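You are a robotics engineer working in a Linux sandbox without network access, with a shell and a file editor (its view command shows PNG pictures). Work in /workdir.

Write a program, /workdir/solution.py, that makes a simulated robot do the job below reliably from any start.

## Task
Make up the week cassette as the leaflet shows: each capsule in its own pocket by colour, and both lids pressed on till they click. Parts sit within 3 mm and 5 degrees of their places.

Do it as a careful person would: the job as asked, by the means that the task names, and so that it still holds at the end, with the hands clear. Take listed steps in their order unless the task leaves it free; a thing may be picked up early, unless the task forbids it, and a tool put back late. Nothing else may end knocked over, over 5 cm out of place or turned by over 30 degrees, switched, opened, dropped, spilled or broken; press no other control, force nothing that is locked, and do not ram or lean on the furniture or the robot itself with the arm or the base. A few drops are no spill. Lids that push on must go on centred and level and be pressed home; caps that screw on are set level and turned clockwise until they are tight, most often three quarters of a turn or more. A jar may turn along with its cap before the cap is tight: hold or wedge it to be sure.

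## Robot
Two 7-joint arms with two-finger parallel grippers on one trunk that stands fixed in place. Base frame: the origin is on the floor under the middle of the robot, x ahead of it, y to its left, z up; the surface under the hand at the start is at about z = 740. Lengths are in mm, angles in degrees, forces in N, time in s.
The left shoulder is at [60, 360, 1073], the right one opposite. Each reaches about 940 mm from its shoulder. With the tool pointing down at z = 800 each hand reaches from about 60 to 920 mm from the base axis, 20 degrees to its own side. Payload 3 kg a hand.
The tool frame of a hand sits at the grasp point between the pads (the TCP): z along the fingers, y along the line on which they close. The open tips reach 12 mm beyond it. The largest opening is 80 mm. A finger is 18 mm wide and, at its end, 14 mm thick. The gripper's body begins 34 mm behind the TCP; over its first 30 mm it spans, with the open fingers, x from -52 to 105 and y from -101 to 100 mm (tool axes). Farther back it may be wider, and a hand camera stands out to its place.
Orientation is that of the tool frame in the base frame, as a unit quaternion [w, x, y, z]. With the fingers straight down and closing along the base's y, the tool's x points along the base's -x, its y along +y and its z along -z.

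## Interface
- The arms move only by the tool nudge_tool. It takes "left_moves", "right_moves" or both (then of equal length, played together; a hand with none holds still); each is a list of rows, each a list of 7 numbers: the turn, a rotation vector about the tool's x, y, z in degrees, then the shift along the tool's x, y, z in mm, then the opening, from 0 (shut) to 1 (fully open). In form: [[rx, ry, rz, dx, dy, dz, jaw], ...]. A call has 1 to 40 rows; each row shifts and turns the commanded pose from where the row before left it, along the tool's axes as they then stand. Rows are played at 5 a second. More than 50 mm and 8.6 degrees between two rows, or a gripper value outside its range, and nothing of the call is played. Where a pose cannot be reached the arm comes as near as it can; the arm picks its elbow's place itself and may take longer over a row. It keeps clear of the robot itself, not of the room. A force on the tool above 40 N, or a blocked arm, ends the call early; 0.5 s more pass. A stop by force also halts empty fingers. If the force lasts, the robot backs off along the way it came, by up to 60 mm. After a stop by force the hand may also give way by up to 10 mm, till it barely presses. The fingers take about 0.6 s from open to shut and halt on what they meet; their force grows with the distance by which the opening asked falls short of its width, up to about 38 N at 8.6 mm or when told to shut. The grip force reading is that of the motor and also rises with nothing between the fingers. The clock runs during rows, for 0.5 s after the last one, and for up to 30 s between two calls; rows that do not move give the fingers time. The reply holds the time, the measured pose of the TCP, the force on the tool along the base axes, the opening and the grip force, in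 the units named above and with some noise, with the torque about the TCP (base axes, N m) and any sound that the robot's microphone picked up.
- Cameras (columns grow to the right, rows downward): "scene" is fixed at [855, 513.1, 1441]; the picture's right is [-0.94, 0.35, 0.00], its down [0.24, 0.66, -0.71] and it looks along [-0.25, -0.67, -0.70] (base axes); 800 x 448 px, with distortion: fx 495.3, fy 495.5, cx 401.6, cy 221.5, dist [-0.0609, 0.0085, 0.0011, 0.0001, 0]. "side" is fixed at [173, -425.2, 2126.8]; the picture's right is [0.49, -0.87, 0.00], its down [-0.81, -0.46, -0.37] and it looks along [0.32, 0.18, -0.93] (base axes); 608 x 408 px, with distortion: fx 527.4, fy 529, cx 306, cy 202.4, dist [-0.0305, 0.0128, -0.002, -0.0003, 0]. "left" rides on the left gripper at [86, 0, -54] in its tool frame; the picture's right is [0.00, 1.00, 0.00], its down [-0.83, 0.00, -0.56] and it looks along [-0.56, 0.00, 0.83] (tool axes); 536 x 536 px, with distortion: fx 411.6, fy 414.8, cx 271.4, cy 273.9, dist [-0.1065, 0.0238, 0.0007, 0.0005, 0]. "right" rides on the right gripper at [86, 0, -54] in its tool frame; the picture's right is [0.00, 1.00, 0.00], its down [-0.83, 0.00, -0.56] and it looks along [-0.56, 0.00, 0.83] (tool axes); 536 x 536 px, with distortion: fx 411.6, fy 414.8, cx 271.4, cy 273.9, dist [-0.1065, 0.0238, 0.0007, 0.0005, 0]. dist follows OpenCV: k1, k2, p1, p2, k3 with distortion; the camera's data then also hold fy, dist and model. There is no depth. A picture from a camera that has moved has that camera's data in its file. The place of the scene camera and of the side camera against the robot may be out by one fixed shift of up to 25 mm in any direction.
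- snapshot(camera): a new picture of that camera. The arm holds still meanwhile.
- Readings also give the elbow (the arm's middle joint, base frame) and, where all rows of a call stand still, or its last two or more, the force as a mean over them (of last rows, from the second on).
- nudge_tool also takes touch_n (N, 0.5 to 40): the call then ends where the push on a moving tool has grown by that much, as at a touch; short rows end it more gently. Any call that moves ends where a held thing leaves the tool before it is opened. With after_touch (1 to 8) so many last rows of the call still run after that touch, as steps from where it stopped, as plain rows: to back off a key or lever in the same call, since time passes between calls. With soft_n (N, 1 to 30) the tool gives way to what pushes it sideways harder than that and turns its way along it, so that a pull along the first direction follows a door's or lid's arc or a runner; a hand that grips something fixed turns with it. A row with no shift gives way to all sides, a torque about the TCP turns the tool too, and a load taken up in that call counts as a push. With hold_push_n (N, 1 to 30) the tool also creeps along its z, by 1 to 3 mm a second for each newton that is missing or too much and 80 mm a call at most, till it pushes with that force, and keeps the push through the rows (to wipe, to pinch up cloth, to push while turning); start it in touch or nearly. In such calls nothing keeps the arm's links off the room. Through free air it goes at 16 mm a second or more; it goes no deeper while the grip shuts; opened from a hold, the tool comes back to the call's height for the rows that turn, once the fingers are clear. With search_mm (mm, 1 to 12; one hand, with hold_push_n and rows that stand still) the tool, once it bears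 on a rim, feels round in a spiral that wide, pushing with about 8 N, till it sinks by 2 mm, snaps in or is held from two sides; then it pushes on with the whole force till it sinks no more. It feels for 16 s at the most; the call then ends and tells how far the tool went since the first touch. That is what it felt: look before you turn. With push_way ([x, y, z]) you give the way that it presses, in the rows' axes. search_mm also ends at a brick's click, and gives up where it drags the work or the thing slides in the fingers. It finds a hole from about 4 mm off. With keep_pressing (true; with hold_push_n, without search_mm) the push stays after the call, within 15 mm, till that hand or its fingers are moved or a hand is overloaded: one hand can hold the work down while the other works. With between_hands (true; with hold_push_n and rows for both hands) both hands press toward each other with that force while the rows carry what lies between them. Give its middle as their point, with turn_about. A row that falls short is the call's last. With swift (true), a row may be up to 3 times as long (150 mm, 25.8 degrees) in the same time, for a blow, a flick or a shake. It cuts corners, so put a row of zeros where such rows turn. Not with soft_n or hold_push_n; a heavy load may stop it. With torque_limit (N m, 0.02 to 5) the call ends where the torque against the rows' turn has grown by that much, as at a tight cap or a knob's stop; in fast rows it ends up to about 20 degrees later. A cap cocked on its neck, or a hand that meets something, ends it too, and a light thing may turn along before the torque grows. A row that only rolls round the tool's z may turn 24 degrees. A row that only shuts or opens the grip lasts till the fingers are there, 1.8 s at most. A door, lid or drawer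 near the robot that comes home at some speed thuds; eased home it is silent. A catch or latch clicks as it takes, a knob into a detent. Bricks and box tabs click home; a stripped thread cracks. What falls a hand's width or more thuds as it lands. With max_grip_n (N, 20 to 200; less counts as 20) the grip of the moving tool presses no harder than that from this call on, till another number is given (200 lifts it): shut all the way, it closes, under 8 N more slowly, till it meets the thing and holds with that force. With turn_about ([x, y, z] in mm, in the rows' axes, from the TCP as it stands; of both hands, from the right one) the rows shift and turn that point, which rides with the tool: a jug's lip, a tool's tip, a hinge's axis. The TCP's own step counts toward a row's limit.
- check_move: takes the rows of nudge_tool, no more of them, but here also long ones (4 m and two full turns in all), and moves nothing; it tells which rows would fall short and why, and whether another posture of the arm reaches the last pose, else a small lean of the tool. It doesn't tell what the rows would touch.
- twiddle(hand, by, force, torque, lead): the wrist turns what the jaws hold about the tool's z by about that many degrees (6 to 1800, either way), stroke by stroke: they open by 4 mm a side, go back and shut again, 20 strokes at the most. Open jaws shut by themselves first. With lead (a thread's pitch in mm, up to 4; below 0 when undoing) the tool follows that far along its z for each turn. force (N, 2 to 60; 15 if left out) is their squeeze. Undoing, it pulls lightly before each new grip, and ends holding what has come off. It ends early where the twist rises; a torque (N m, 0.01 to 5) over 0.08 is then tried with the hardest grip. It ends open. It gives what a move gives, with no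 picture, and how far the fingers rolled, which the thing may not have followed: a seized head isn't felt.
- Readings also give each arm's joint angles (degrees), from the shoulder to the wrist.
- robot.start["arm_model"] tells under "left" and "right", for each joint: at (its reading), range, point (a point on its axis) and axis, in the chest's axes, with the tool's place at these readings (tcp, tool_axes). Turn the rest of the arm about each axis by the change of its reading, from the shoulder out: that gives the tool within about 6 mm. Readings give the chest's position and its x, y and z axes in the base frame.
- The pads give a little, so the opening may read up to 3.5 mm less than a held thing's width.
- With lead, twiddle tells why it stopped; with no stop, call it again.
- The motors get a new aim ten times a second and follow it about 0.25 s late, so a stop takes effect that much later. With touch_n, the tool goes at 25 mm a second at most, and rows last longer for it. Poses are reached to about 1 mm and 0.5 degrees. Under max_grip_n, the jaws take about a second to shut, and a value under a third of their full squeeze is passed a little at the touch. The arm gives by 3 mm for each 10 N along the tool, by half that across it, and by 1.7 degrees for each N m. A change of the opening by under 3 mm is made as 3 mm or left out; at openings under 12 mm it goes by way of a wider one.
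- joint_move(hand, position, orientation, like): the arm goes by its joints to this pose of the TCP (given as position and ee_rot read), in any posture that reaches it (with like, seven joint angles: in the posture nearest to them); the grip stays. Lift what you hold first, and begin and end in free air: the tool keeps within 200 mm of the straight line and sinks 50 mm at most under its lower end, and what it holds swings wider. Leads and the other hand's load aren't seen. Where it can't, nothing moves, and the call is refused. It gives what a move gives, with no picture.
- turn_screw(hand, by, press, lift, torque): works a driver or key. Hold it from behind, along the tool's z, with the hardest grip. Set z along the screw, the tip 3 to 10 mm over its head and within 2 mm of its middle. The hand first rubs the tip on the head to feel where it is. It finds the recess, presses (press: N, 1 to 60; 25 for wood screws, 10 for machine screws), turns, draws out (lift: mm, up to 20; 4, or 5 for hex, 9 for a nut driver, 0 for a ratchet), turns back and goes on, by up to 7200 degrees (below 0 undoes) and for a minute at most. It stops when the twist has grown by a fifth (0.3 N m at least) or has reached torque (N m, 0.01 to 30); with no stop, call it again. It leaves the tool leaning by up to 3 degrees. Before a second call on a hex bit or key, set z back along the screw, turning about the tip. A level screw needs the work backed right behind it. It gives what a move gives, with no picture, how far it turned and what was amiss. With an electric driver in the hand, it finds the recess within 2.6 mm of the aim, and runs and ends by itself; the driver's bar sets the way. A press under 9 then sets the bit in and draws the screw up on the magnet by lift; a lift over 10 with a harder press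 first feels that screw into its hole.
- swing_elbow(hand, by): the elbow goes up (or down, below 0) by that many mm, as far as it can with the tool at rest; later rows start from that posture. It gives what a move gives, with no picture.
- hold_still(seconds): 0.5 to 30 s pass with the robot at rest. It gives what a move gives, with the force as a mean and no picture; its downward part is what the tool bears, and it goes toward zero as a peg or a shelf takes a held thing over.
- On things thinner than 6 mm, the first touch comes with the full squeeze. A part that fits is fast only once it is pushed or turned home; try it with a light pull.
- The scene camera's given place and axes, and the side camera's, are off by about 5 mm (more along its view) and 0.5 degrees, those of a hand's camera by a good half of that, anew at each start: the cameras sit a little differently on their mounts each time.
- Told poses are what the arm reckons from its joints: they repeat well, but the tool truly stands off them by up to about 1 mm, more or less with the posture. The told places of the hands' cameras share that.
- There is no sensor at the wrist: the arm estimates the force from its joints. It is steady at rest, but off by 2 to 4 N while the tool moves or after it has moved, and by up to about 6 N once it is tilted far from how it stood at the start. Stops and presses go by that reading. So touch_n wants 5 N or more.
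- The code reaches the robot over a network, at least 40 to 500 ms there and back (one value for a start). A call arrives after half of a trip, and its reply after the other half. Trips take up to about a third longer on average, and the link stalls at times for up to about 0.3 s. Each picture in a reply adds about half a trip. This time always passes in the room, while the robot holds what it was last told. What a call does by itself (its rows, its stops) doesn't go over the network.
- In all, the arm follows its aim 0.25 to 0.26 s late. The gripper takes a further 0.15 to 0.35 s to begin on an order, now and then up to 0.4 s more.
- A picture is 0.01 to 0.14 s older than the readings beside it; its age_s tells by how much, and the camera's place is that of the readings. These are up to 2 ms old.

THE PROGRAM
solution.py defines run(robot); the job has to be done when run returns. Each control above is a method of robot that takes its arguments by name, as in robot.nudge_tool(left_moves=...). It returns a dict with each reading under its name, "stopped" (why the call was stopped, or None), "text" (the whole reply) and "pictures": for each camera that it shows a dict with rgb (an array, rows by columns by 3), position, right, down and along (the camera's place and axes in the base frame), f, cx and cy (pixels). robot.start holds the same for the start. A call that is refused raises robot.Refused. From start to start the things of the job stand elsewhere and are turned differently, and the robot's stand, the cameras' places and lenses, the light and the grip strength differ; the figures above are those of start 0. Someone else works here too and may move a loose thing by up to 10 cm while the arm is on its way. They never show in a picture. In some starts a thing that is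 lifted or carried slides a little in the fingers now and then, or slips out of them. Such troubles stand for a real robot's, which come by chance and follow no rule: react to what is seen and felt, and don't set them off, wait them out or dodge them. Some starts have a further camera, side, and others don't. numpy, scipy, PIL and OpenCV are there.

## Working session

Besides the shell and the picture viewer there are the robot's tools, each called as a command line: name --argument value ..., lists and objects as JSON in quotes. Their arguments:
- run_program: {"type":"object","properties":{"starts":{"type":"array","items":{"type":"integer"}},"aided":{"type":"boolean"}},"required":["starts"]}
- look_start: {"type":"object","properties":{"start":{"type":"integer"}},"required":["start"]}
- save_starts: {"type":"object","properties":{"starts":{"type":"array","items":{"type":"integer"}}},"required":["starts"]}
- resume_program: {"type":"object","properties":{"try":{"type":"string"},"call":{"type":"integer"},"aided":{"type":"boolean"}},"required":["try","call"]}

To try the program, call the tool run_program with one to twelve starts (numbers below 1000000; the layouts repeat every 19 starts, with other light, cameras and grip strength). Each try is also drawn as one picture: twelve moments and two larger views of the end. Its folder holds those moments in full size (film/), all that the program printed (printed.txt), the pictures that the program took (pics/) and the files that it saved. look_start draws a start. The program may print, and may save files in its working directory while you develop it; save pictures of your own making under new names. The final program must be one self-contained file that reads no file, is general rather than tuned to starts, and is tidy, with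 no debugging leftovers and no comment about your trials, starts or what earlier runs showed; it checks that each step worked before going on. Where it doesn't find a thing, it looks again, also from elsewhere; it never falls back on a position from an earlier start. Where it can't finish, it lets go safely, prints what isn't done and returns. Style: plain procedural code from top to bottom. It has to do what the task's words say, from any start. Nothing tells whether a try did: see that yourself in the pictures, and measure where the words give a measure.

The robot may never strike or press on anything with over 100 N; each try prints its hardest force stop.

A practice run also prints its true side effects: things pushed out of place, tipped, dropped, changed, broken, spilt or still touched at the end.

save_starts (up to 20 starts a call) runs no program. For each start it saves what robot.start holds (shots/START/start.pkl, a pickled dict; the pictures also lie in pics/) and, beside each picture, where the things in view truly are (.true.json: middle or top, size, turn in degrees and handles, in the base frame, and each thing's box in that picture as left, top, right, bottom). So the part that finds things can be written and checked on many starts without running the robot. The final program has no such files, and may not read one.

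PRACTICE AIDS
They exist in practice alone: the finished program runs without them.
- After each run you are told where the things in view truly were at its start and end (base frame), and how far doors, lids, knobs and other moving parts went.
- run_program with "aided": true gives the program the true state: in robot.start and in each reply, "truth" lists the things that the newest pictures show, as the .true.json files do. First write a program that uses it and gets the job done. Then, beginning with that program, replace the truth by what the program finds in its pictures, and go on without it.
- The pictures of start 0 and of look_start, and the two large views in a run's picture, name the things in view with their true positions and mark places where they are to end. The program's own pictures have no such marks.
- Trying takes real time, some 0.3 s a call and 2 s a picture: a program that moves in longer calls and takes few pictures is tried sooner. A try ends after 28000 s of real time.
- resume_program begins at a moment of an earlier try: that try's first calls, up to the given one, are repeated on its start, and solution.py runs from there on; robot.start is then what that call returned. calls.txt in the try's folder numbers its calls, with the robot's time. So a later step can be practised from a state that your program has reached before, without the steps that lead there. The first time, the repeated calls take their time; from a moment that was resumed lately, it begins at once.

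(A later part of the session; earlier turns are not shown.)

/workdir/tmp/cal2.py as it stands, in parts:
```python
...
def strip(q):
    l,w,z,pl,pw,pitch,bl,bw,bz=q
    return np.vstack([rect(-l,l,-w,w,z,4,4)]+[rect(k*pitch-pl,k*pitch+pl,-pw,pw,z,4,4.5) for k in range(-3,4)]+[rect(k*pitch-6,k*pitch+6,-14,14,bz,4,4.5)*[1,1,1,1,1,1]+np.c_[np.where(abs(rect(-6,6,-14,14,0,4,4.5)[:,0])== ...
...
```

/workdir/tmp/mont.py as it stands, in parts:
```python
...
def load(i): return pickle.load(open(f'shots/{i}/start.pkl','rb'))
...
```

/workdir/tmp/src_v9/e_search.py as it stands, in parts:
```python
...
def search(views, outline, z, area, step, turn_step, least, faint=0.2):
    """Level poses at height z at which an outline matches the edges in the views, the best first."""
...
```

run_program --starts '[77,78,79,80,81,82,83,84,85,86]'

```text
start 77: the program ran to its end; ended at 997 s after 496 calls; force stops 0; side effects: none; picture: runs/036_start77/film.png
truly, at the start (base frame, mm): week cassette middle [618.0, -96.0, 747.0], turned 158.0 degrees; morning strip middle [423.0, -302.0, 749.0], turned -106.0 degrees; moringa capsule middle [578.0, 199.0, 749.0], turned 128.0 degrees; beetroot capsule middle [700.0, 223.0, 749.0], turned 10.0 degrees; moringa capsule middle [576.0, 146.0, 749.0], turned 6.0 degrees; beetroot capsule middle [702.0, 173.0, 749.0], turned 10.0 degrees; moringa capsule middle [480.0, 161.0, 745.0], turned 169.0 degrees; calcium capsule middle [760.0, 225.0, 749.0], turned -4.0 degrees; calcium capsule middle [768.0, 154.0, 749.0], turned 46.0 degrees; evening strip middle [640.0, -367.0, 753.0], turned -88.0 degrees; black seed capsule middle [638.0, 270.0, 749.0], turned -4.0 degrees; calcium capsule middle [722.0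, 313.0, 749.0], turned 172.0 degrees; black seed capsule middle [652.0, 221.0, 749.0], turned 113.0 degrees; beetroot capsule middle [697.0, 272.0, 749.0], turned -4.0 degrees; black seed capsule middle [642.0, 170.0, 749.0], turned -4.0 degrees; moringa capsule middle [402.0, 120.0, 745.0], turned -68.0 degrees
truly, at the end (base frame, mm): week cassette middle [618.0, -96.0, 747.0], turned 157.0 degrees; morning strip middle [610.0, -125.0, 755.0], turned 157.0 degrees; moringa capsule middle [626.0, -134.0, 758.0], turned 67.0 degrees; beetroot capsule middle [606.0, -123.0, 758.0], turned -111.0 degrees; moringa capsule middle [589.0, -51.0, 758.0], turned -113.0 degrees; beetroot capsule middle [630.0, -71.0, 758.0], turned -113.0 degrees; moringa capsule middle [585.0, -115.0, 758.0], turned 69.0 degrees; calcium capsule middle [565.0, -106.0, 758.0], turned -113.0 degrees; calcium capsule middle [544.0, -99.0, 758.0], turned -113.0 degrees; evening strip middle [634.0, -71.0, 755.0], turned 157.0 degrees; black seed capsule middle [650.0, -77.0, 758.0], turned -113.0 degrees; calcium capsule middle [671.0, -86.0, 758.0], turned 67.0 degrees; black seed capsule middle [691.0, -96.0, 758.0], turned 67.0 degrees; beetroot capsule middle [647.0, -142.0, 758.0], turned -113.0 degrees; black seed capsule middle [609.0, -60.0, 758.0], turned -113.0 degrees; moringa capsule middle [666.0, -150.0, 758.0], turned -113.0 degrees
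The cassette is made up and both lids have clicked.

start 78: the program ran to its end; ended at 870 s after 474 calls; force stops 0; side effects: none; picture: runs/036_start78/film.png
truly, at the start (base frame, mm): week cassette middle [681.0, -155.0, 747.0], turned -66.0 degrees; morning strip middle [429.0, -335.0, 749.0], turned 106.0 degrees; moringa capsule middle [476.0, 53.0, 745.0], turned 43.0 degrees; beetroot capsule middle [687.0, 172.0, 749.0], turned 12.0 degrees; moringa capsule middle [586.0, 115.0, 749.0], turned -21.0 degrees; beetroot capsule middle [705.0, 109.0, 749.0], turned 104.0 degrees; moringa capsule middle [606.0, 46.0, 749.0], turned -77.0 degrees; calcium capsule middle [747.0, 177.0, 749.0], turned -2.0 degrees; calcium capsule middle [768.0, 109.0, 749.0], turned -179.0 degrees; evening strip middle [631.0, -421.0, 753.0], turned -90.0 degrees; black seed capsule middle [623.0, 216.0, 749.0], turned -2.0 degrees; calcium capsule middle [718.0, 262.0, 749.0], turned 94.0 degrees; black seed capsule middle [639.0, 166.0, 749.0], turned -105.0 degrees; beetroot capsule middle [683.0, 222.0, 749.0], turned -2.0 degrees; black seed capsule middle [632.0, 117.0, 749.0], turned -2.0 degrees; moringa capsule middle [556.0, 177.0, 749.0], turned -173.0 degrees
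truly, at the end (base frame, mm): week cassette middle [683.0, -155.0, 747.0], turned -65.0 degrees; morning strip middle [709.0, -139.0, 755.0], turned -65.0 degrees; moringa capsule middle [701.0, -123.0, 758.0], turned 24.0 degrees; beetroot capsule middle [657.0, -168.0, 758.0], turned -156.0 degrees; moringa capsule middle [719.0, -162.0, 758.0], turned -155.0 degrees; beetroot capsule middle [692.0, -102.0, 758.0], turned 24.0 degrees; moringa capsule middle [684.0, -83.0, 758.0], turned -155.0 degrees; calcium capsule middle [639.0, -127.0, 758.0], turned -155.0 degrees; calcium capsule middle [728.0, -184.0, 758.0], turned -156.0 degrees; evening strip middle [654.0, -164.0, 755.0], turned -65.0 degrees; black seed capsule middle [684.0, -228.0, 758.0], turned 25.0 degrees; calcium capsule middle [737.0, -202.0, 758.0], turned 25.0 degrees; black seed capsule middle [646.0, -147.0, 758.0], turned -155.0 degrees; beetroot capsule middle [710.0, -142.0, 758.0], turned -156.0 degrees; black seed capsule middle [630.0, -106.0, 758.0], turned 25.0 degrees; moringa capsule middle [675.0, -207.0, 758.0], turned -155.0 degrees
The cassette is made up and both lids have clicked.

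start 79: the program ran to its end; ended at 1127 s after 630 calls; force stops 0; side effects: none; picture: runs/036_start79/film.png
truly, at the start (base frame, mm): week cassette middle [643.0, -177.0, 747.0], turned -100.0 degrees; morning strip middle [441.0, -377.0, 749.0], turned 88.0 degrees; moringa capsule middle [580.0, 119.0, 749.0], turned 0.0 degrees; beetroot capsule middle [700.0, 120.0, 749.0], turned 7.0 degrees; moringa capsule middle [486.0, 113.0, 745.0], turned -13.0 degrees; beetroot capsule middle [724.0, 69.0, 749.0], turned -59.0 degrees; moringa capsule middle [500.0, 13.0, 745.0], turned 49.0 degrees; calcium capsule middle [760.0, 120.0, 749.0], turned -7.0 degrees; calcium capsule middle [760.0, 70.0, 749.0], turned 7.0 degrees; evening strip middle [637.0, -501.0, 753.0], turned -92.0 degrees; black seed capsule middle [639.0, 169.0, 749.0], turned -7.0 degrees; calcium capsule middle [744.0, 176.0, 749.0], turned 156.0 degrees; black seed capsule middle [640.0, 119.0, 749.0], turned -7.0 degrees; beetroot capsule middle [683.0, 152.0, 749.0], turned -159.0 degrees; black seed capsule middle [655.0, 86.0, 749.0], turned 133.0 degrees; moringa capsule middle [602.0, 199.0, 749.0], turned -97.0 degrees
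truly, at the end (base frame, mm): week cassette middle [645.0, -174.0, 747.0], turned -99.0 degrees; morning strip middle [675.0, -175.0, 755.0], turned -99.0 degrees; moringa capsule middle [670.0, -200.0, 758.0], turned -9.0 degrees; beetroot capsule middle [681.0, -135.0, 758.0], turned -9.0 degrees; moringa capsule middle [677.0, -157.0, 758.0], turned 171.0 degrees; beetroot capsule middle [673.0, -179.0, 758.0], turned 171.0 degrees; moringa capsule middle [683.0, -113.0, 758.0], turned -9.0 degrees; calcium capsule middle [623.0, -126.0, 758.0], turned -9.0 degrees; calcium capsule middle [666.0, -222.0, 758.0], turned -9.0 degrees; evening strip middle [616.0, -165.0, 755.0], turned -99.0 degrees; black seed capsule middle [614.0, -190.0, 758.0], turned -9.0 degrees; calcium capsule middle [665.0, -245.0, 758.0], turned -9.0 degrees; black seed capsule middle [606.0, -234.0, 758.0], turned 171.0 degrees; beetroot capsule middle [616.0, -169.0, 758.0], turned 171.0 degrees; black seed capsule middle [619.0, -147.0, 758.0], turned 169.0 degrees; moringa capsule middle [608.0, -213.0, 758.0], turned -10.0 degrees
The cassette is made up and both lids have clicked.

start 80: the program ran to its end; ended at 871 s after 459 calls; force stops 0; side effects: none; picture: runs/036_start80/film.png
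truly, at the start (base frame, mm): week cassette middle [656.0, -113.0, 747.0], turned 163.0 degrees; morning strip middle [561.0, -366.0, 753.0], turned -92.0 degrees; moringa capsule middle [456.0, 232.0, 745.0], turned 48.0 degrees; beetroot capsule middle [707.0, 206.0, 749.0], turned 7.0 degrees; moringa capsule middle [500.0, 143.0, 745.0], turned 148.0 degrees; beetroot capsule middle [706.0, 156.0, 749.0], turned 7.0 degrees; moringa capsule middle [498.0, 67.0, 745.0], turned -4.0 degrees; calcium capsule middle [785.0, 202.0, 749.0], turned 31.0 degrees; calcium capsule middle [773.0, 117.0, 749.0], turned -45.0 degrees; evening strip middle [629.0, -369.0, 753.0], turned -92.0 degrees; black seed capsule middle [647.0, 290.0, 749.0], turned 56.0 degrees; calcium capsule middle [739.0, 291.0, 749.0], turned -86.0 degrees; black seed capsule middle [669.0, 194.0, 749.0], turned 133.0 degrees; beetroot capsule middle [707.0, 256.0, 749.0], turned -7.0 degrees; black seed capsule middle [646.0, 156.0, 749.0], turned -7.0 degrees; moringa capsule middle [498.0, 284.0, 745.0], turned 59.0 degrees
truly, at the end (base frame, mm): week cassette middle [656.0, -113.0, 747.0], turned 163.0 degrees; morning strip middle [652.0, -143.0, 755.0], turned 162.0 degrees; moringa capsule middle [711.0, -162.0, 758.0], turned 72.0 degrees; beetroot capsule middle [648.0, -143.0, 758.0], turned -108.0 degrees; moringa capsule middle [670.0, -147.0, 758.0], turned 72.0 degrees; beetroot capsule middle [665.0, -82.0, 758.0], turned -107.0 degrees; moringa capsule middle [623.0, -72.0, 758.0], turned -105.0 degrees; calcium capsule middle [707.0, -98.0, 758.0], turned -106.0 degrees; calcium capsule middle [587.0, -121.0, 758.0], turned -107.0 degrees; evening strip middle [669.0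, -85.0, 755.0], turned 163.0 degrees; black seed capsule middle [603.0, -65.0, 758.0], turned 73.0 degrees; calcium capsule middle [605.0, -128.0, 758.0], turned -107.0 degrees; black seed capsule middle [729.0, -103.0, 758.0], turned 74.0 degrees; beetroot capsule middle [690.0, -153.0, 758.0], turned -108.0 degrees; black seed capsule middle [644.0, -76.0, 758.0], turned -106.0 degrees; moringa capsule middle [627.0, -135.0, 758.0], turned 73.0 degrees
The cassette is made up and both lids have clicked.

start 81: the program ran to its end; ended at 1103 s after 611 calls; force stops 0; side effects: none; picture: runs/036_start81/film.png
truly, at the start (base frame, mm): week cassette middle [693.0, -38.0, 747.0], turned 2.0 degrees; morning strip middle [615.0, -303.0, 753.0], turned -86.0 degrees; moringa capsule middle [557.0, 247.0, 745.0], turned -18.0 degrees; beetroot capsule middle [728.0, 273.0, 749.0], turned 166.0 degrees; moringa capsule middle [593.0, 186.0, 749.0], turned 27.0 degrees; beetroot capsule middle [745.0, 200.0, 749.0], turned 7.0 degrees; moringa capsule middle [531.0, 115.0, 745.0], turned 26.0 degrees; calcium capsule middle [805.0, 250.0, 749.0], turned -7.0 degrees; calcium capsule middle [792.0, 224.0, 749.0], turned 16.0 degrees; evening strip middle [683.0, -298.0, 753.0], turned -86.0 degrees; black seed capsule middle [679.0, 333.0, 749.0], turned 123.0 degrees; calcium capsule middle [762.0, 345.0, 749.0], turned -156.0 degrees; black seed capsule middle [685.0, 250.0, 749.0], turned -7.0 degrees; beetroot capsule middle [745.0, 300.0, 749.0], turned -7.0 degrees; black seed capsule middle [685.0, 200.0, 749.0], turned -7.0 degrees; moringa capsule middle [490.0, 198.0, 745.0], turned -138.0 degrees
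truly, at the end (base frame, mm): week cassette middle [695.0, -38.0, 747.0], turned 2.0 degrees; morning strip middle [689.0, -8.0, 755.0], turned 2.0 degrees; moringa capsule middle [671.0, -9.0, 758.0], turned -85.0 degrees; beetroot capsule middle [694.0, -8.0, 758.0], turned 92.0 degrees; moringa capsule middle [739.0, -66.0, 758.0], turned 92.0 degrees; beetroot capsule middle [648.0, -9.0, 758.0], turned -88.0 degrees; moringa capsule middle [716.0, -8.0, 758.0], turned 92.0 degrees; calcium capsule middle [759.0, -5.0, 758.0], turned -89.0 degrees; calcium capsule middle [736.0, -7.0, 758.0], turned -88.0 degrees; evening strip middle [692.0, -67.0, 755.0], turned 2.0 degrees; black seed capsule middle [630.0, -71.0, 758.0], turned 93.0 degrees; calcium capsule middle [651.0, -68.0, 758.0], turned 94.0 degrees; black seed capsule middle [674.0, -69.0, 758.0], turned -87.0 degrees; beetroot capsule middle [695.0, -66.0, 758.0], turned -88.0 degrees; black seed capsule middle [718.0, -65.0, 758.0], turned -87.0 degrees; moringa capsule middle [627.0, -12.0, 758.0], turned -88.0 degrees
The cassette is made up and both lids have clicked.

start 82: the program ran to its end; ended at 749 s after 459 calls; force stops 0; side effects: none; picture: runs/036_start82/film.png
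truly, at the start (base frame, mm): week cassette middle [665.0, -183.0, 747.0], turned -152.0 degrees; morning strip middle [463.0, -428.0, 749.0], turned -100.0 degrees; moringa capsule middle [547.0, 136.0, 745.0], turned 38.0 degrees; beetroot capsule middle [752.0, 111.0, 749.0], turned -24.0 degrees; moringa capsule middle [503.0, -53.0, 745.0], turned -100.0 degrees; beetroot capsule middle [727.0, 28.0, 749.0], turned 102.0 degrees; moringa capsule middle [545.0, -53.0, 745.0], turned -40.0 degrees; calcium capsule middle [795.0, 108.0, 749.0], turned 137.0 degrees; calcium capsule middle [805.0, 50.0, 749.0], turned 7.0 degrees; evening strip middle [674.0, -458.0, 753.0], turned -103.0 degrees; black seed capsule middle [685.0, 150.0, 749.0], turned -7.0 degrees; calcium capsule middle [786.0, 172.0, 749.0], turned -125.0 degrees; black seed capsule middle [685.0, 100.0, 749.0], turned -7.0 degrees; beetroot capsule middle [745.0, 150.0, 749.0], turned -7.0 degrees; black seed capsule middle [685.0, 50.0, 749.0], turned -7.0 degrees; moringa capsule middle [606.0, 146.0, 749.0], turned -168.0 degrees
truly, at the end (base frame, mm): week cassette middle [667.0, -182.0, 747.0], turned -153.0 degrees; morning strip middle [685.0, -207.0, 755.0], turned -153.0 degrees; moringa capsule middle [703.0, -199.0, 758.0], turned 117.0 degrees; beetroot capsule middle [683.0, -209.0, 758.0], turned -63.0 degrees; moringa capsule middle [740.0, -179.0, 758.0], turned -63.0 degrees; beetroot capsule middle [720.0, -189.0, 758.0], turned 118.0 degrees; moringa capsule middle [662.0, -221.0, 758.0], turned -63.0 degrees; calcium capsule middle [692.0, -135.0, 758.0], turned 116.0 degrees; calcium capsule middle [642.0, -230.0, 758.0], turned 117.0 degrees; evening strip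 middle [658.0, -154.0, 755.0], turned -153.0 degrees; black seed capsule middle [673.0, -145.0, 758.0], turned -64.0 degrees; calcium capsule middle [623.0, -238.0, 758.0], turned -63.0 degrees; black seed capsule middle [636.0, -167.0, 758.0], turned -63.0 degrees; beetroot capsule middle [654.0, -157.0, 758.0], turned -63.0 degrees; black seed capsule middle [595.0, -185.0, 758.0], turned -63.0 degrees; moringa capsule middle [615.0, -177.0, 758.0], turned 117.0 degrees
The cassette is made up and both lids have clicked.

start 83: the program ran to its end; ended at 928 s after 519 calls; force stops 0; side effects: none; picture: runs/036_start83/film.png
truly, at the start (base frame, mm): week cassette middle [676.0, -114.0, 747.0], turned 159.0 degrees; morning strip middle [450.0, -265.0, 749.0], turned 119.0 degrees; moringa capsule middle [603.0, 214.0, 749.0], turned 102.0 degrees; beetroot capsule middle [698.0, 224.0, 749.0], turned 11.0 degrees; moringa capsule middle [556.0, 179.0, 749.0], turned 114.0 degrees; beetroot capsule middle [715.0, 187.0, 749.0], turned 45.0 degrees; moringa capsule middle [606.0, 74.0, 749.0], turned 88.0 degrees; calcium capsule middle [757.0, 228.0, 749.0], turned -3.0 degrees; calcium capsule middle [785.0, 194.0, 749.0], turned -155.0 degrees; evening strip middle [649.0, -376.0, 753.0], turned -90.0 degrees; black seed capsule middle [643.0, 253.0, 749.0], turned 154.0 degrees; calcium capsule middle [754.0, 278.0, 749.0], turned 4.0 degrees; black seed capsule middle [638.0, 220.0, 749.0], turned -3.0 degrees; beetroot capsule middle [690.0, 311.0, 749.0], turned -166.0 degrees; black seed capsule middle [658.0, 152.0, 749.0], turned -41.0 degrees; moringa capsule middle [452.0, 305.0, 745.0], turned 158.0 degrees
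truly, at the end (base frame, mm): week cassette middle [677.0, -114.0, 747.0], turned 159.0 degrees; morning strip middle [670.0, -144.0, 755.0], turned 159.0 degrees; moringa capsule middle [645.0, -136.0, 758.0], turned 69.0 degrees; beetroot capsule middle [666.0, -144.0, 758.0], turned -113.0 degrees; moringa capsule middle [647.0, -72.0, 758.0], turned 69.0 degrees; beetroot capsule middle [707.0, -160.0, 758.0], turned 66.0 degrees; moringa capsule middle [727.0, -166.0, 758.0], turned 69.0 degrees; calcium capsule middle [625.0, -128.0, 758.0], turned -111.0 degrees; calcium capsule middle [729.0, -104.0, 758.0], turned 69.0 degrees; evening strip middle [691.0, -88.0, 755.0], turned 159.0 degrees; black seed capsule middle [625.0, -64.0, 758.0], turned 67.0 degrees; calcium capsule middle [604.0, -119.0, 758.0], turned -111.0 degrees; black seed capsule middle [667.0, -81.0, 758.0], turned -110.0 degrees; beetroot capsule middle [688.0, -87.0, 758.0], turned 69.0 degrees; black seed capsule middle [707.0, -94.0, 758.0], turned -111.0 degrees; moringa capsule middle [686.0, -152.0, 758.0], turned 69.0 degrees
The cassette is made up and both lids have clicked.

start 84: the program ran to its end; ended at 902 s after 479 calls; force stops 0; side effects: none; picture: runs/036_start84/film.png
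truly, at the start (base frame, mm): week cassette middle [601.0, -214.0, 747.0], turned 176.0 degrees; morning strip middle [550.0, -454.0, 753.0], turned -98.0 degrees; moringa capsule middle [559.0, 145.0, 749.0], turned 125.0 degrees; beetroot capsule middle [695.0, 150.0, 749.0], turned 7.0 degrees; moringa capsule middle [465.0, 20.0, 745.0], turned -69.0 degrees; beetroot capsule middle [695.0, 100.0, 749.0], turned 7.0 degrees; moringa capsule middle [508.0, -10.0, 745.0], turned 85.0 degrees; calcium capsule middle [721.0, 125.0, 749.0], turned 178.0 degrees; calcium capsule middle [755.0, 100.0, 749.0], turned 7.0 degrees; evening strip middle [618.0, -463.0, 753.0], turned -98.0 degrees; black seed capsule middle [625.0, 243.0, 749.0], turned 147.0 degrees; calcium capsule middle [779.0, 244.0, 750.0], turned -73.0 degrees; black seed capsule middle [623.0, 175.0, 749.0], turned -130.0 degrees; beetroot capsule middle [695.0, 200.0, 749.0], turned -7.0 degrees; black seed capsule middle [635.0, 100.0, 749.0], turned -7.0 degrees; moringa capsule middle [552.0, 244.0, 750.0], turned 73.0 degrees
truly, at the end (base frame, mm): week cassette middle [601.0, -214.0, 747.0], turned 176.0 degrees; morning strip middle [603.0, -244.0, 755.0], turned 176.0 degrees; moringa capsule middle [621.0, -244.0, 758.0], turned 86.0 degrees; beetroot capsule middle [602.0, -183.0, 758.0], turned -94.0 degrees; moringa capsule middle [665.0, -248.0, 758.0], turned -94.0 degrees; beetroot capsule middle [643.0, -247.0, 758.0], turned 86.0 degrees; moringa capsule middle [577.0, -242.0, 758.0], turned 88.0 degrees; calcium capsule middle [555.0, -242.0, 758.0], turned 86.0 degrees; calcium capsule middle [534.0, -239.0, 758.0], turned -94.0 degrees; evening strip middle [607.0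, -185.0, 755.0], turned 176.0 degrees; black seed capsule middle [537.0, -180.0, 758.0], turned 87.0 degrees; calcium capsule middle [646.0, -189.0, 758.0], turned -94.0 degrees; black seed capsule middle [582.0, -185.0, 758.0], turned -94.0 degrees; beetroot capsule middle [599.0, -244.0, 758.0], turned -95.0 degrees; black seed capsule middle [625.0, -187.0, 758.0], turned -95.0 degrees; moringa capsule middle [559.0, -182.0, 758.0], turned 87.0 degrees
The cassette is made up and both lids have clicked.

start 85: the program ran to its end; ended at 1369 s after 644 calls; force stops 0; side effects: none; picture: runs/036_start85/film.png
truly, at the start (base frame, mm): week cassette middle [616.0, -265.0, 747.0], turned -92.0 degrees; morning strip middle [594.0, -558.0, 753.0], turned -92.0 degrees; moringa capsule middle [484.0, 97.0, 745.0], turned -78.0 degrees; beetroot capsule middle [695.0, 100.0, 749.0], turned 7.0 degrees; moringa capsule middle [558.0, 34.0, 749.0], turned 146.0 degrees; beetroot capsule middle [701.0, 63.0, 749.0], turned 164.0 degrees; moringa capsule middle [567.0, -44.0, 749.0], turned 172.0 degrees; calcium capsule middle [776.0, 122.0, 749.0], turned -160.0 degrees; calcium capsule middle [757.0, 28.0, 749.0], turned 121.0 degrees; evening strip middle [650.0, -569.0, 753.0], turned -89.0 degrees; black seed capsule middle [627.0, 217.0, 745.0], turned -2.0 degrees; calcium capsule middle [753.0, 193.0, 749.0], turned 37.0 degrees; black seed capsule middle [670.0, 156.0, 749.0], turned 143.0 degrees; beetroot capsule middle [699.0, 199.0, 749.0], turned 166.0 degrees; black seed capsule middle [612.0, 41.0, 749.0], turned -168.0 degrees; moringa capsule middle [437.0, 127.0, 745.0], turned 151.0 degrees
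truly, at the end (base frame, mm): week cassette middle [616.0, -266.0, 747.0], turned -92.0 degrees; morning strip middle [646.0, -263.0, 755.0], turned -91.0 degrees; moringa capsule middle [648.0, -201.0, 758.0], turned 178.0 degrees; beetroot capsule middle [645.0, -267.0, 758.0], turned -1.0 degrees; moringa capsule middle [647.0, -289.0, 758.0], turned -1.0 degrees; beetroot capsule middle [648.0, -223.0, 758.0], turned 0.0 degrees; moringa capsule middle [585.0, -310.0, 758.0], turned 179.0 degrees; calcium capsule middle [644.0, -332.0, 758.0], turned -2.0 degrees; calcium capsule middle [647.0, -312.0, 758.0], turned 178.0 degrees; evening strip middle [586.0, -262.0, 755.0], turned -91.0 degrees; black seed capsule middle [585.0, -332.0, 758.0], turned 178.0 degrees; calcium capsule middle [586.0, -220.0, 758.0], turned -1.0 degrees; black seed capsule middle [584.0, -288.0, 758.0], turned -1.0 degrees; beetroot capsule middle [586.0, -266.0, 758.0], turned -3.0 degrees; black seed capsule middle [588.0, -200.0, 758.0], turned 177.0 degrees; moringa capsule middle [647.0, -245.0, 758.0], turned -2.0 degrees
The cassette is made up and both lids have clicked.

start 86: the program ran to its end; ended at 767 s after 405 calls; force stops 0; side effects: none; picture: runs/036_start86/film.png
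truly, at the start (base frame, mm): week cassette middle [608.0, -145.0, 747.0], turned 179.0 degrees; morning strip middle [574.0, -487.0, 753.0], turned -84.0 degrees; moringa capsule middle [582.0, 179.0, 749.0], turned -1.0 degrees; beetroot capsule middle [702.0, 177.0, 749.0], turned 6.0 degrees; moringa capsule middle [563.0, 146.0, 749.0], turned 148.0 degrees; beetroot capsule middle [699.0, 117.0, 749.0], turned -119.0 degrees; moringa capsule middle [580.0, 35.0, 750.0], turned 111.0 degrees; calcium capsule middle [744.0, 183.0, 749.0], turned -138.0 degrees; calcium capsule middle [771.0, 115.0, 749.0], turned 95.0 degrees; evening strip middle [639.0, -455.0, 753.0], turned -86.0 degrees; black seed capsule middle [661.0, 244.0, 749.0], turned -34.0 degrees; calcium capsule middle [738.0, 270.0, 749.0], turned -67.0 degrees; black seed capsule middle [642.0, 178.0, 749.0], turned -8.0 degrees; beetroot capsule middle [703.0, 227.0, 749.0], turned -8.0 degrees; black seed capsule middle [633.0, 144.0, 749.0], turned 33.0 degrees; moringa capsule middle [460.0, 216.0, 745.0], turned 173.0 degrees
truly, at the end (base frame, mm): week cassette middle [607.0, -145.0, 747.0], turned 180.0 degrees; morning strip middle [610.0, -174.0, 755.0], turned 180.0 degrees; moringa capsule middle [584.0, -174.0, 758.0], turned -91.0 degrees; beetroot capsule middle [607.0, -113.0, 758.0], turned -89.0 degrees; moringa capsule middle [672.0, -174.0, 758.0], turned 87.0 degrees; beetroot capsule middle [606.0, -173.0, 758.0], turned -91.0 degrees; moringa capsule middle [563.0, -113.0, 758.0], turned 88.0 degrees; calcium capsule middle [562.0, -175.0, 758.0], turned -91.0 degrees; calcium capsule middle [540.0, -173.0, 758.0], turned 89.0 degrees; evening strip middle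 [611.0, -114.0, 755.0], turned 180.0 degrees; black seed capsule middle [629.0, -115.0, 758.0], turned -91.0 degrees; calcium capsule middle [650.0, -113.0, 758.0], turned -90.0 degrees; black seed capsule middle [584.0, -114.0, 758.0], turned -91.0 degrees; beetroot capsule middle [649.0, -173.0, 758.0], turned -91.0 degrees; black seed capsule middle [541.0, -113.0, 758.0], turned 89.0 degrees; moringa capsule middle [628.0, -173.0, 758.0], turned 89.0 degrees
The cassette is made up and both lids have clicked.
```

```bash
cd /workdir
cat > tmp/jd.py <<'EOF'
import sys,numpy as np
# line: start | cassette x y yaw | morning x y yaw | evening x y yaw | 13 x (x y yaw) in the listed order
ORDER='GRGRGWWKWKRKG'; PLAN={1:'GRGRGWW',-1:'KWKRKGK'}
def w(a,p): return (a+p/2)%p-p/2
for l in sys.stdin:
    if not l.strip(): continue
    v=np.array(l.replace('|',' ').split(),float); n=int(v[0]); v=v[1:].reshape(-1,3); c=v[0]; assert len(v)==16,(n,len(v))
    def loc(p,o,yaw): a=np.radians(yaw); return np.array([[np.cos(a),np.sin(a)],[-np.sin(a),np.cos(a)]])@(p[:2]-o[:2])
    s=[(loc(v[i],c,c[2])-(-4,y),w(v[i,2]-c[2],360)) for i,y in ((1,30),(2,-30))]
    D=[];S=[];bad=[];seen=set()
    for k,t in zip(ORDER,v[3:]):
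        p=loc(t,c,c[2]); r=int(np.sign(p[1])); i=int(round(p[0]/22))+3; d=p-(22*(i-3),30*r); seen.add((r,i))
        st=v[1 if r>0 else 2]; ds=loc(t,st,st[2])-(22*(i-3)+4,0)
        if PLAN[r][i]!=k: bad.append((k,r,i))
        D.append((np.hypot(*d),np.hypot(*ds),*d)); S.append(abs(w(t[2]-c[2]-90,180)))
    D=np.array(D)
    print(n,'strips %.1f mm %d deg'%(max(np.hypot(*a) for a,b in s),max(abs(b) for a,b in s)),'| capsules worst %.1f (to strip %.1f) mm, %d deg'%(D[:,0].max(),D[:,1].max(),max(S)),'max |dx| %.1f |dy| %.1f'%tuple(np.abs(D[:,2:]).max(0)),'wrong',bad,'pockets',len(seen))
EOF
python3 tmp/jd.py <<'EOF'
77 618 -96 157 610 -125 157 634 -71 157 626 -134 67 606 -123 -111 589 -51 -113 630 -71 -113 585 -115 69 565 -106 -113 544 -99 -113 650 -77 -113 671 -86 67 691 -96 67 647 -142 -113 609 -60 -113 666 -150 -113
78 683 -155 -65 709 -139 -65 654 -164 -65 701 -123 24 657 -168 -156 719 -162 -155 692 -102 24 684 -83 -155 639 -127 -155 728 -184 -156 684 -228 25 737 -202 25 646 -147 -155 710 -142 -156 630 -106 25 675 -207 -155
79 645 -174 -99 675 -175 -99 616 -165 -99 670 -200 -9 681 -135 -9 677 -157 171 673 -179 171 683 -113 -9 623 -126 -9 666 -222 -9 614 -190 -9 665 -245 -9 606 -234 171 616 -169 171 619 -147 169 608 -213 -10
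80 656 -113 163 652 -143 162 669 -85 163 711 -162 72 648 -143 -108 670 -147 72 665 -82 -107 623 -72 -105 707 -98 -106 587 -121 -107 603 -65 73 605 -128 -107 729 -103 74 690 -153 -108 644 -76 -106 627 -135 73
81 695 -38 2 689 -8 2 692 -67 2 671 -9 -85 694 -8 92 739 -66 92 648 -9 -88 716 -8 92 759 -5 -89 736 -7 -88 630 -71 93 651 -68 94 674 -69 -87 695 -66 -88 718 -65 -87 627 -12 -88
82 667 -182 -153 685 -207 -153 658 -154 -153 703 -199 117 683 -209 -63 740 -179 -63 720 -189 118 662 -221 -63 692 -135 116 642 -230 117 673 -145 -64 623 -238 -63 636 -167 -63 654 -157 -63 595 -185 -63 615 -177 117
83 677 -114 159 670 -144 159 691 -88 159 645 -136 69 666 -144 -113 647 -72 69 707 -160 66 727 -166 69 625 -128 -111 729 -104 69 625 -64 67 604 -119 -111 667 -81 -110 688 -87 69 707 -94 -111 686 -152 69
84 601 -214 176 603 -244 176 607 -185 176 621 -244 86 602 -183 -94 665 -248 -94 643 -247 86 577 -242 88 555 -242 86 534 -239 -94 537 -180 87 646 -189 -94 582 -185 -94 599 -244 -95 625 -187 -95 559 -182 87
85 616 -266 -92 646 -263 -91 586 -262 -91 648 -201 178 645 -267 -1 647 -289 -1 648 -223 0 585 -310 179 644 -332 -2 647 -312 178 585 -332 178 586 -220 -1 584 -288 -1 586 -266 -3 588 -200 177 647 -245 -2
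86 607 -145 180 610 -174 180 611 -114 180 584 -174 -91 607 -113 -89 672 -174 87 606 -173 -91 563 -113 88 562 -175 -91 540 -173 89 629 -115 -91 650 -113 -90 584 -114 -91 649 -173 -91 541 -113 89 628 -173 89
EOF
for d in runs/036_*; do echo $d mishaps $(grep -c MISHAP $d/log.txt) slips $(grep -c "left the tool" $d/log.txt) aside $(grep -c "SET ASIDE" $d/log.txt) strokes $(grep -c "stroke" $d/log.txt) snaps $(grep -c "heard snap" $d/log.txt) heard: $(grep heard $d/log.txt | grep -v snap | tr '\n' ' '); done
```

```text
77 strips 1.2 mm 0 deg | capsules worst 2.6 (to strip 2.1) mm, 2 deg max |dx| 1.3 |dy| 2.3 wrong [] pockets 13
78 strips 0.6 mm 0 deg | capsules worst 2.8 (to strip 2.8) mm, 1 deg max |dx| 1.3 |dy| 2.7 wrong [] pockets 13
79 strips 0.4 mm 0 deg | capsules worst 2.3 (to strip 2.2) mm, 2 deg max |dx| 1.3 |dy| 2.0 wrong [] pockets 13
80 strips 1.0 mm 1 deg | capsules worst 3.2 (to strip 2.4) mm, 2 deg max |dx| 2.4 |dy| 2.3 wrong [] pockets 13
81 strips 1.1 mm 0 deg | capsules worst 2.2 (to strip 1.8) mm, 3 deg max |dx| 2.0 |dy| 2.2 wrong [] pockets 13
82 strips 1.2 mm 0 deg | capsules worst 2.8 (to strip 2.2) mm, 1 deg max |dx| 2.4 |dy| 2.6 wrong [] pockets 13
83 strips 0.8 mm 0 deg | capsules worst 2.9 (to strip 2.3) mm, 3 deg max |dx| 1.2 |dy| 2.8 wrong [] pockets 13
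84 strips 0.7 mm 0 deg | capsules worst 2.6 (to strip 2.0) mm, 2 deg max |dx| 1.2 |dy| 2.4 wrong [] pockets 13
85 strips 1.1 mm 1 deg | capsules worst 2.7 (to strip 2.1) mm, 2 deg max |dx| 1.1 |dy| 2.6 wrong [] pockets 13
86 strips 1.4 mm 0 deg | capsules worst 2.8 (to strip 1.4) mm, 3 deg max |dx| 2.0 |dy| 2.0 wrong [] pockets 13
runs/036_start77 mishaps 0 slips 0 aside 0 strokes 4 snaps 2 heard:
runs/036_start78 mishaps 0 slips 0 aside 0 strokes 1 snaps 2 heard:
runs/036_start79 mishaps 0 slips 0 aside 1 strokes 4 snaps 2 heard:
runs/036_start80 mishaps 0 slips 0 aside 0 strokes 2 snaps 2 heard:
runs/036_start81 mishaps 2 slips 2 aside 2 strokes 1 snaps 2 heard:
runs/036_start82 mishaps 0 slips 0 aside 0 strokes 2 snaps 2 heard:
runs/036_start83 mishaps 1 slips 0 aside 0 strokes 1 snaps 2 heard:
runs/036_start84 mishaps 0 slips 0 aside 0 strokes 1 snaps 2 heard:
runs/036_start85 mishaps 2 slips 1 aside 1 strokes 1 snaps 2 heard:
runs/036_start86 mishaps 0 slips 0 aside 0 strokes 0 snaps 2 heard:
```

```bash
cd /workdir && cat > tmp/t_dy.py <<'EOF'
import re,glob,numpy as np
X=[];R=[]
for f in glob.glob('runs/03[256]_*/log.txt'):
    for l in open(f):
        m=re.search(r'skew (\S+) \((\S+) (\S+) (\S+) y.*R\[(.*)\]',l)
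        if m:
            X.append([float(m[2]),float(m[3])])
            if m[5]: p=m[5].split(); R.append([float(m[2]),float(p[0]),float(m[3]),float(p[1])])
X=np.array(X);R=np.array(R)
np.set_printoptions(linewidth=200,precision=2,suppress=True)
b=np.arange(-4,4.1,.5)
print(len(X),'bins',b); print('vision along',np.histogram(X[:,0],b)[0]); print('vision across',np.histogram(X[:,1],b)[0])
print('truth along',np.histogram(R[:,1],b)[0]); print('truth across',np.histogram(R[:,3],b)[0])
print(np.corrcoef(R[:,0],R[:,1])[0,1],np.std(R[:,0]-R[:,1]),np.polyfit(R[:,0],R[:,1],1))
EOF
python3 tmp/t_dy.py
```

```text
747 bins [-4.  -3.5 -3.  -2.5 -2.  -1.5 -1.  -0.5  0.   0.5  1.   1.5  2.   2.5  3.   3.5  4. ]
vision along [  0   0   0   0   6  43  96 183 194 148  53  20   3   1   0   0]
vision across [  0   0   0   0   0   5 102 233 273 116  18   0   0   0   0   0]
truth along [ 4  6  6 21 20 51 63 80 74 65 54 29 22  5  2  0]
truth across [ 0  0  2  9 15 40 88 92 97 58 57 29 14  5  0  0]
0.6937834017280741 0.9889919074733892 [ 1.31 -0.08]
```

```bash
cd /workdir && cat > tmp/t_dy2.py <<'EOF'
import pickle,glob,numpy as np,os
def w(a,p): return (a+p/2)%p-p/2
out=[]
if os.path.exists('tmp/endtruth.pkl'): ALL=pickle.load(open('tmp/endtruth.pkl','rb'))
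else:
  ALL={}
  for d in sorted(glob.glob('runs/03[25]_*')+glob.glob('runs/02[0-4]_*')):
    if not os.path.exists(d+'/views.pkl'): continue
    f=open(d+'/views.pkl','rb'); E=[]
    while True:
        try: e=pickle.load(f); E.append(e['truth'])
        except EOFError: break
    T=[]
    for tr in E[:-3:-1]:
        for t in tr:
            if not any(u['name']==t['name'] and np.linalg.norm(np.subtract(u['centre'],t['centre']))<6 for u in T): T.append(t)
    ALL[d]=T
  pickle.dump(ALL,open('tmp/endtruth.pkl','wb'))
for d,T in ALL.items():
    S=[t for t in T if 'strip' in t['name']]; C=[t for t in T if 'capsule' in t['name'] and t['centre'][2]==758]; K=[t for t in T if 'cassette' in t['name']]
    if len(S)<2 or len(C)<10 or not K: continue
    yaw=K[0]['yaw']+np.mean([w(t['yaw']-K[0]['yaw'],360) for t in S+K])
    a=np.radians(yaw); R=np.array([[np.cos(a),np.sin(a)],[-np.sin(a),np.cos(a)]])
    for t in C:
        P=[R@(np.array(t['centre'][:2])-s['centre'][:2])-(4,0) for s in S]; p=min(P,key=lambda p:abs(p[1])); i=round(p[0]/22)
        out.append((p[0]-22*i,p[1],i))
out=np.array(out); np.set_printoptions(linewidth=200,precision=2,suppress=True)
b=np.arange(-4,4.1,.5); print(len(out),b); print('across',np.histogram(out[:,0],b)[0],out[:,0].std()); print('along',np.histogram(out[:,1],b)[0],out[:,1].std())
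for i in range(4): m=np.abs(out[:,2])==i; print(i,out[m,1].std(),np.abs(out[m,1]).max())
r=np.hypot(out[:,0],out[:,1]); print(np.sort(r)[-15:])
EOF
python3 tmp/t_dy2.py
```

```text
597 [-4.  -3.5 -3.  -2.5 -2.  -1.5 -1.  -0.5  0.   0.5  1.   1.5  2.   2.5  3.   3.5  4. ]
across [  0   0   0   0  13  65 115 123 132  89  49   8   3   0   0   0] 0.7901946464270547
along [  0   0   0  11  49  71 121  79  85  69  68  34  10   0   0   0] 1.0649632690841782
0 1.1474233191432888 2.425610228230436
1 1.065662217273131 2.247003519209571
2 1.0114344765780292 2.281663349931076
3 1.0561355849890757 2.3072949065630413
[2.36 2.37 2.37 2.39 2.4  2.41 2.44 2.44 2.48 2.5  2.51 2.52 2.53 2.56 2.62]
```

```bash
cd /workdir && for n in 79 81 83 85; do echo "--- $n"; grep -E -B4 -A1 "MISHAP|SET ASIDE" runs/036_start$n/log.txt | cut -c1-200 | sed -E 's/( +#[0-9]+){3,}/ #../'; done; grep -h "final lid" runs/036*/log.txt | awk '{print $5,$6,$7,$8,$9,$10}' | paste - - - - 
```

```text
--- 79
stopped right in row 20 (right hand): touch (616.9 -165.7 790.8 y82.0 l-6.2,0.3)
lowered (-0.3 0.3 5.3 y-0.0 l0.0,0.2) [0.5, 0.2, -0.6] 
stopped right in row 19 (right hand): touch (617.2 -168.7 791.1 y82.0 l-5.9,0.2)
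lowered (0.2 -0.4 5.3 y-0.0 l-0.1,-0.1) [0.0, -1.0, -1.0] 
SET ASIDE (480.0 -120.0 747.5 y0.0 l0.0,0.0)
stopped right in row 19 (right hand): touch (477.8 -119.5 767.0 y0.2 l-0.0,0.3)
--- 81
tab [-0.49 -0.05 -0.05]
grasp (0.1 0.5 0.3 y0.1 l-0.0,-0.2)
stopped right in row 15 (right hand): the held thing left the tool; the commanded pose is now the measured one (570.9 -124.2 793.2 y-178.3 l-0.2,0.1)
off goal right (749.1 -66.8 792.2 y-178.1 l-0.0,0.2) (570.9 -124.2 793.2 y-178.3 l-0.2,0.1) [0.3, 32.6, 22.9, 122.4, -25.4, 29.7, -139.5]
MISHAP
 #.. strip evening 0.93 lids 1.01(823.4 -292.5 749.2 y94.2 l0.2,2.2) 0.85(754.1 -297.0 747.7 y94.3 l0.1,3.3) 0.52(614.8 -92.2 769.0 y175.9 l-7
--
grasp (0.1 -0.0 0.5 y-0.3 l-0.0,0.1)
   #101 held (-0.1 0.0 -15.4 y0.0 l0.0,-0.1) 0.88 (0.7 -0.1 -14.6 y0.3 l0.1,-0.3) 0.98
stopped right in row 14 (right hand): the held thing left the tool; the commanded pose is now the measured one (577.0 -143.5 806.4 y4.0 l-0.1,0.2)
off goal right (637.8 -11.4 806.1 y2.7 l-0.2,0.3) (577.0 -143.5 806.4 y4.0 l-0.1,0.2) [15.0, 28.0, 7.2, 124.2, -7.1, 28.4, 23.7]
SET ASIDE (500.0 -120.0 747.5 y0.0 l0.0,0.0)
MISHAP
 #.. lids 1.01(823.7 -292.3 749.1 y94.3 l0.3,2.0) 0.74(592.2 -156.8 757.7 y25.5 l-4.9,-7.7) 0.50(372.7 -631.5 758.3 y66.9 l1.0,9.1)
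--
capsules
   #111 part (593.7 -156.2 754.8 y26.1 l-6.5,-5.7) 0.97 
   #112 part (594.2 -156.1 755.3 y25.9 l-4.8,-6.6) 0.99 
grasp (0.4 0.5 0.3 y-0.3 l0.1,0.1)
SET ASIDE (490.0 -120.0 747.5 y0.0 l0.0,0.0)
stopped right in row 20 (right hand): touch (490.0 -119.8 765.7 y0.5 l-0.1,-0.2)
--- 83
   #38    #39 capsule left green (604.5 215.5 749.2 y102.9 l-0.1,-0.0) 1.0  
  grasp (-3.0 2.5 8.6 y180.0 l0.0,-0.0) open 18.4 depth 3.8
stopped left in row 7 (left hand): touch (602.7 211.4 762.1 y-76.5 l-0.2,-0.0)
  held (-3.0 2.6 -13.4 y179.8 l0.0,0.2) STOPPED HIGH
MISHAP
 #.. lids 0.92(788.8 -379.4 751.6 y90.5 l0.4,3.4) 0.79(720.7 -382.9 747.8 y90.3 l-0.0,6.0)
--- 85
   #47 cassette (616.2 -265.7 754.5 y-91.5 l0.0,0.1) 0.99 0.42 pol 0.99 first 1.97 
  pocket morning 5 [ 0.01  0.   -0.06] 0.25 white R[]
  skew -0.5 (1.1 -0.9 -6.0 y-0.0 l-0.0,0.0) R[]
=== pocket morning 6 444.6
   #48 MISHAP
 #.. lids 1.07(803.2 -571.5 751.6 y87.7 l0.0,2.8) 0.83(721.4 -550.5 750.2 y93.4 l-0.7,5.8) 0.54(721.8 -446.7 751.0 y5.5 l0.9,0.5)
--
grasp (0.0 -0.4 0.7 y-0.1 l-0.1,-0.2)
   #119 held (-0.1 0.0 -15.6 y0.0 l0.0,0.2) 1.0 (-1.7 -0.1 -15.3 y-0.0 l-0.0,-0.4) 0.97
stopped right in row 6 (right hand): the held thing left the tool; the commanded pose is now the measured one (741.5 -454.6 805.6 y88.4 l0.0,0.0)
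off goal right (584.8 -319.1 805.8 y88.6 l0.2,-0.0) (741.5 -454.6 805.6 y88.4 l0.0,0.0) [-16.2, 45.0, 9.5, 93.0, -9.8, 42.8, -90.5]
SET ASIDE (610.0 -120.0 747.5 y0.0 l0.0,0.0)
MISHAP
 #.. lids 0.98(769.4 -512.3 752.2 y88.6 l0.9,-0.1)
(-0.1 1.8 4.7 y0.6 l0.2,-1.4) 0.78	(-0.4 2.1 4.4 y1.2 l1.6,-2.2) 0.79	(0.1 0.0 1.6 y0.2 l1.9,-0.0) 0.84	(0.7 -0.0 2.2 y-0.0 l2.5,-0.2) 0.78
(-0.8 -0.9 3.7 y0.2 l1.2,0.8) 0.79	(1.0 -2.1 6.1 y-1.0 l-0.2,-1.4) 0.76	(0.4 -1.2 1.0 y0.0 l-0.5,-0.4) 0.83	(1.2 -1.3 1.4 y0.1 l-0.1,-0.1) 0.87
(-0.3 -0.8 2.4 y0.2 l1.4,0.4) 0.91	(-0.3 1.3 1.4 y-0.2 l0.2,-0.4) 0.89	(-0.3 1.7 5.3 y0.3 l-0.3,-1.9) 0.76	(-1.3 -0.4 1.1 y-0.2 l-2.5,0.1) 0.85
(-0.3 1.2 2.8 y-0.5 l-1.5,0.8) 0.71	(0.4 0.4 1.1 y-0.1 l-0.6,0.0) 0.8	(0.3 -1.0 0.8 y-0.1 l-0.7,0.2) 0.86	(1.3 -0.8 1.0 y0.1 l-2.2,0.1) 0.92
(1.1 1.0 0.8 y0.2 l0.8,0.3) 0.82	(1.0 1.5 -0.0 y0.5 l1.3,1.2) 0.79	(0.6 -0.7 2.5 y0.2 l0.1,-0.2) 0.82	(0.4 -0.8 2.2 y0.2 l1.4,-0.3) 0.89
```

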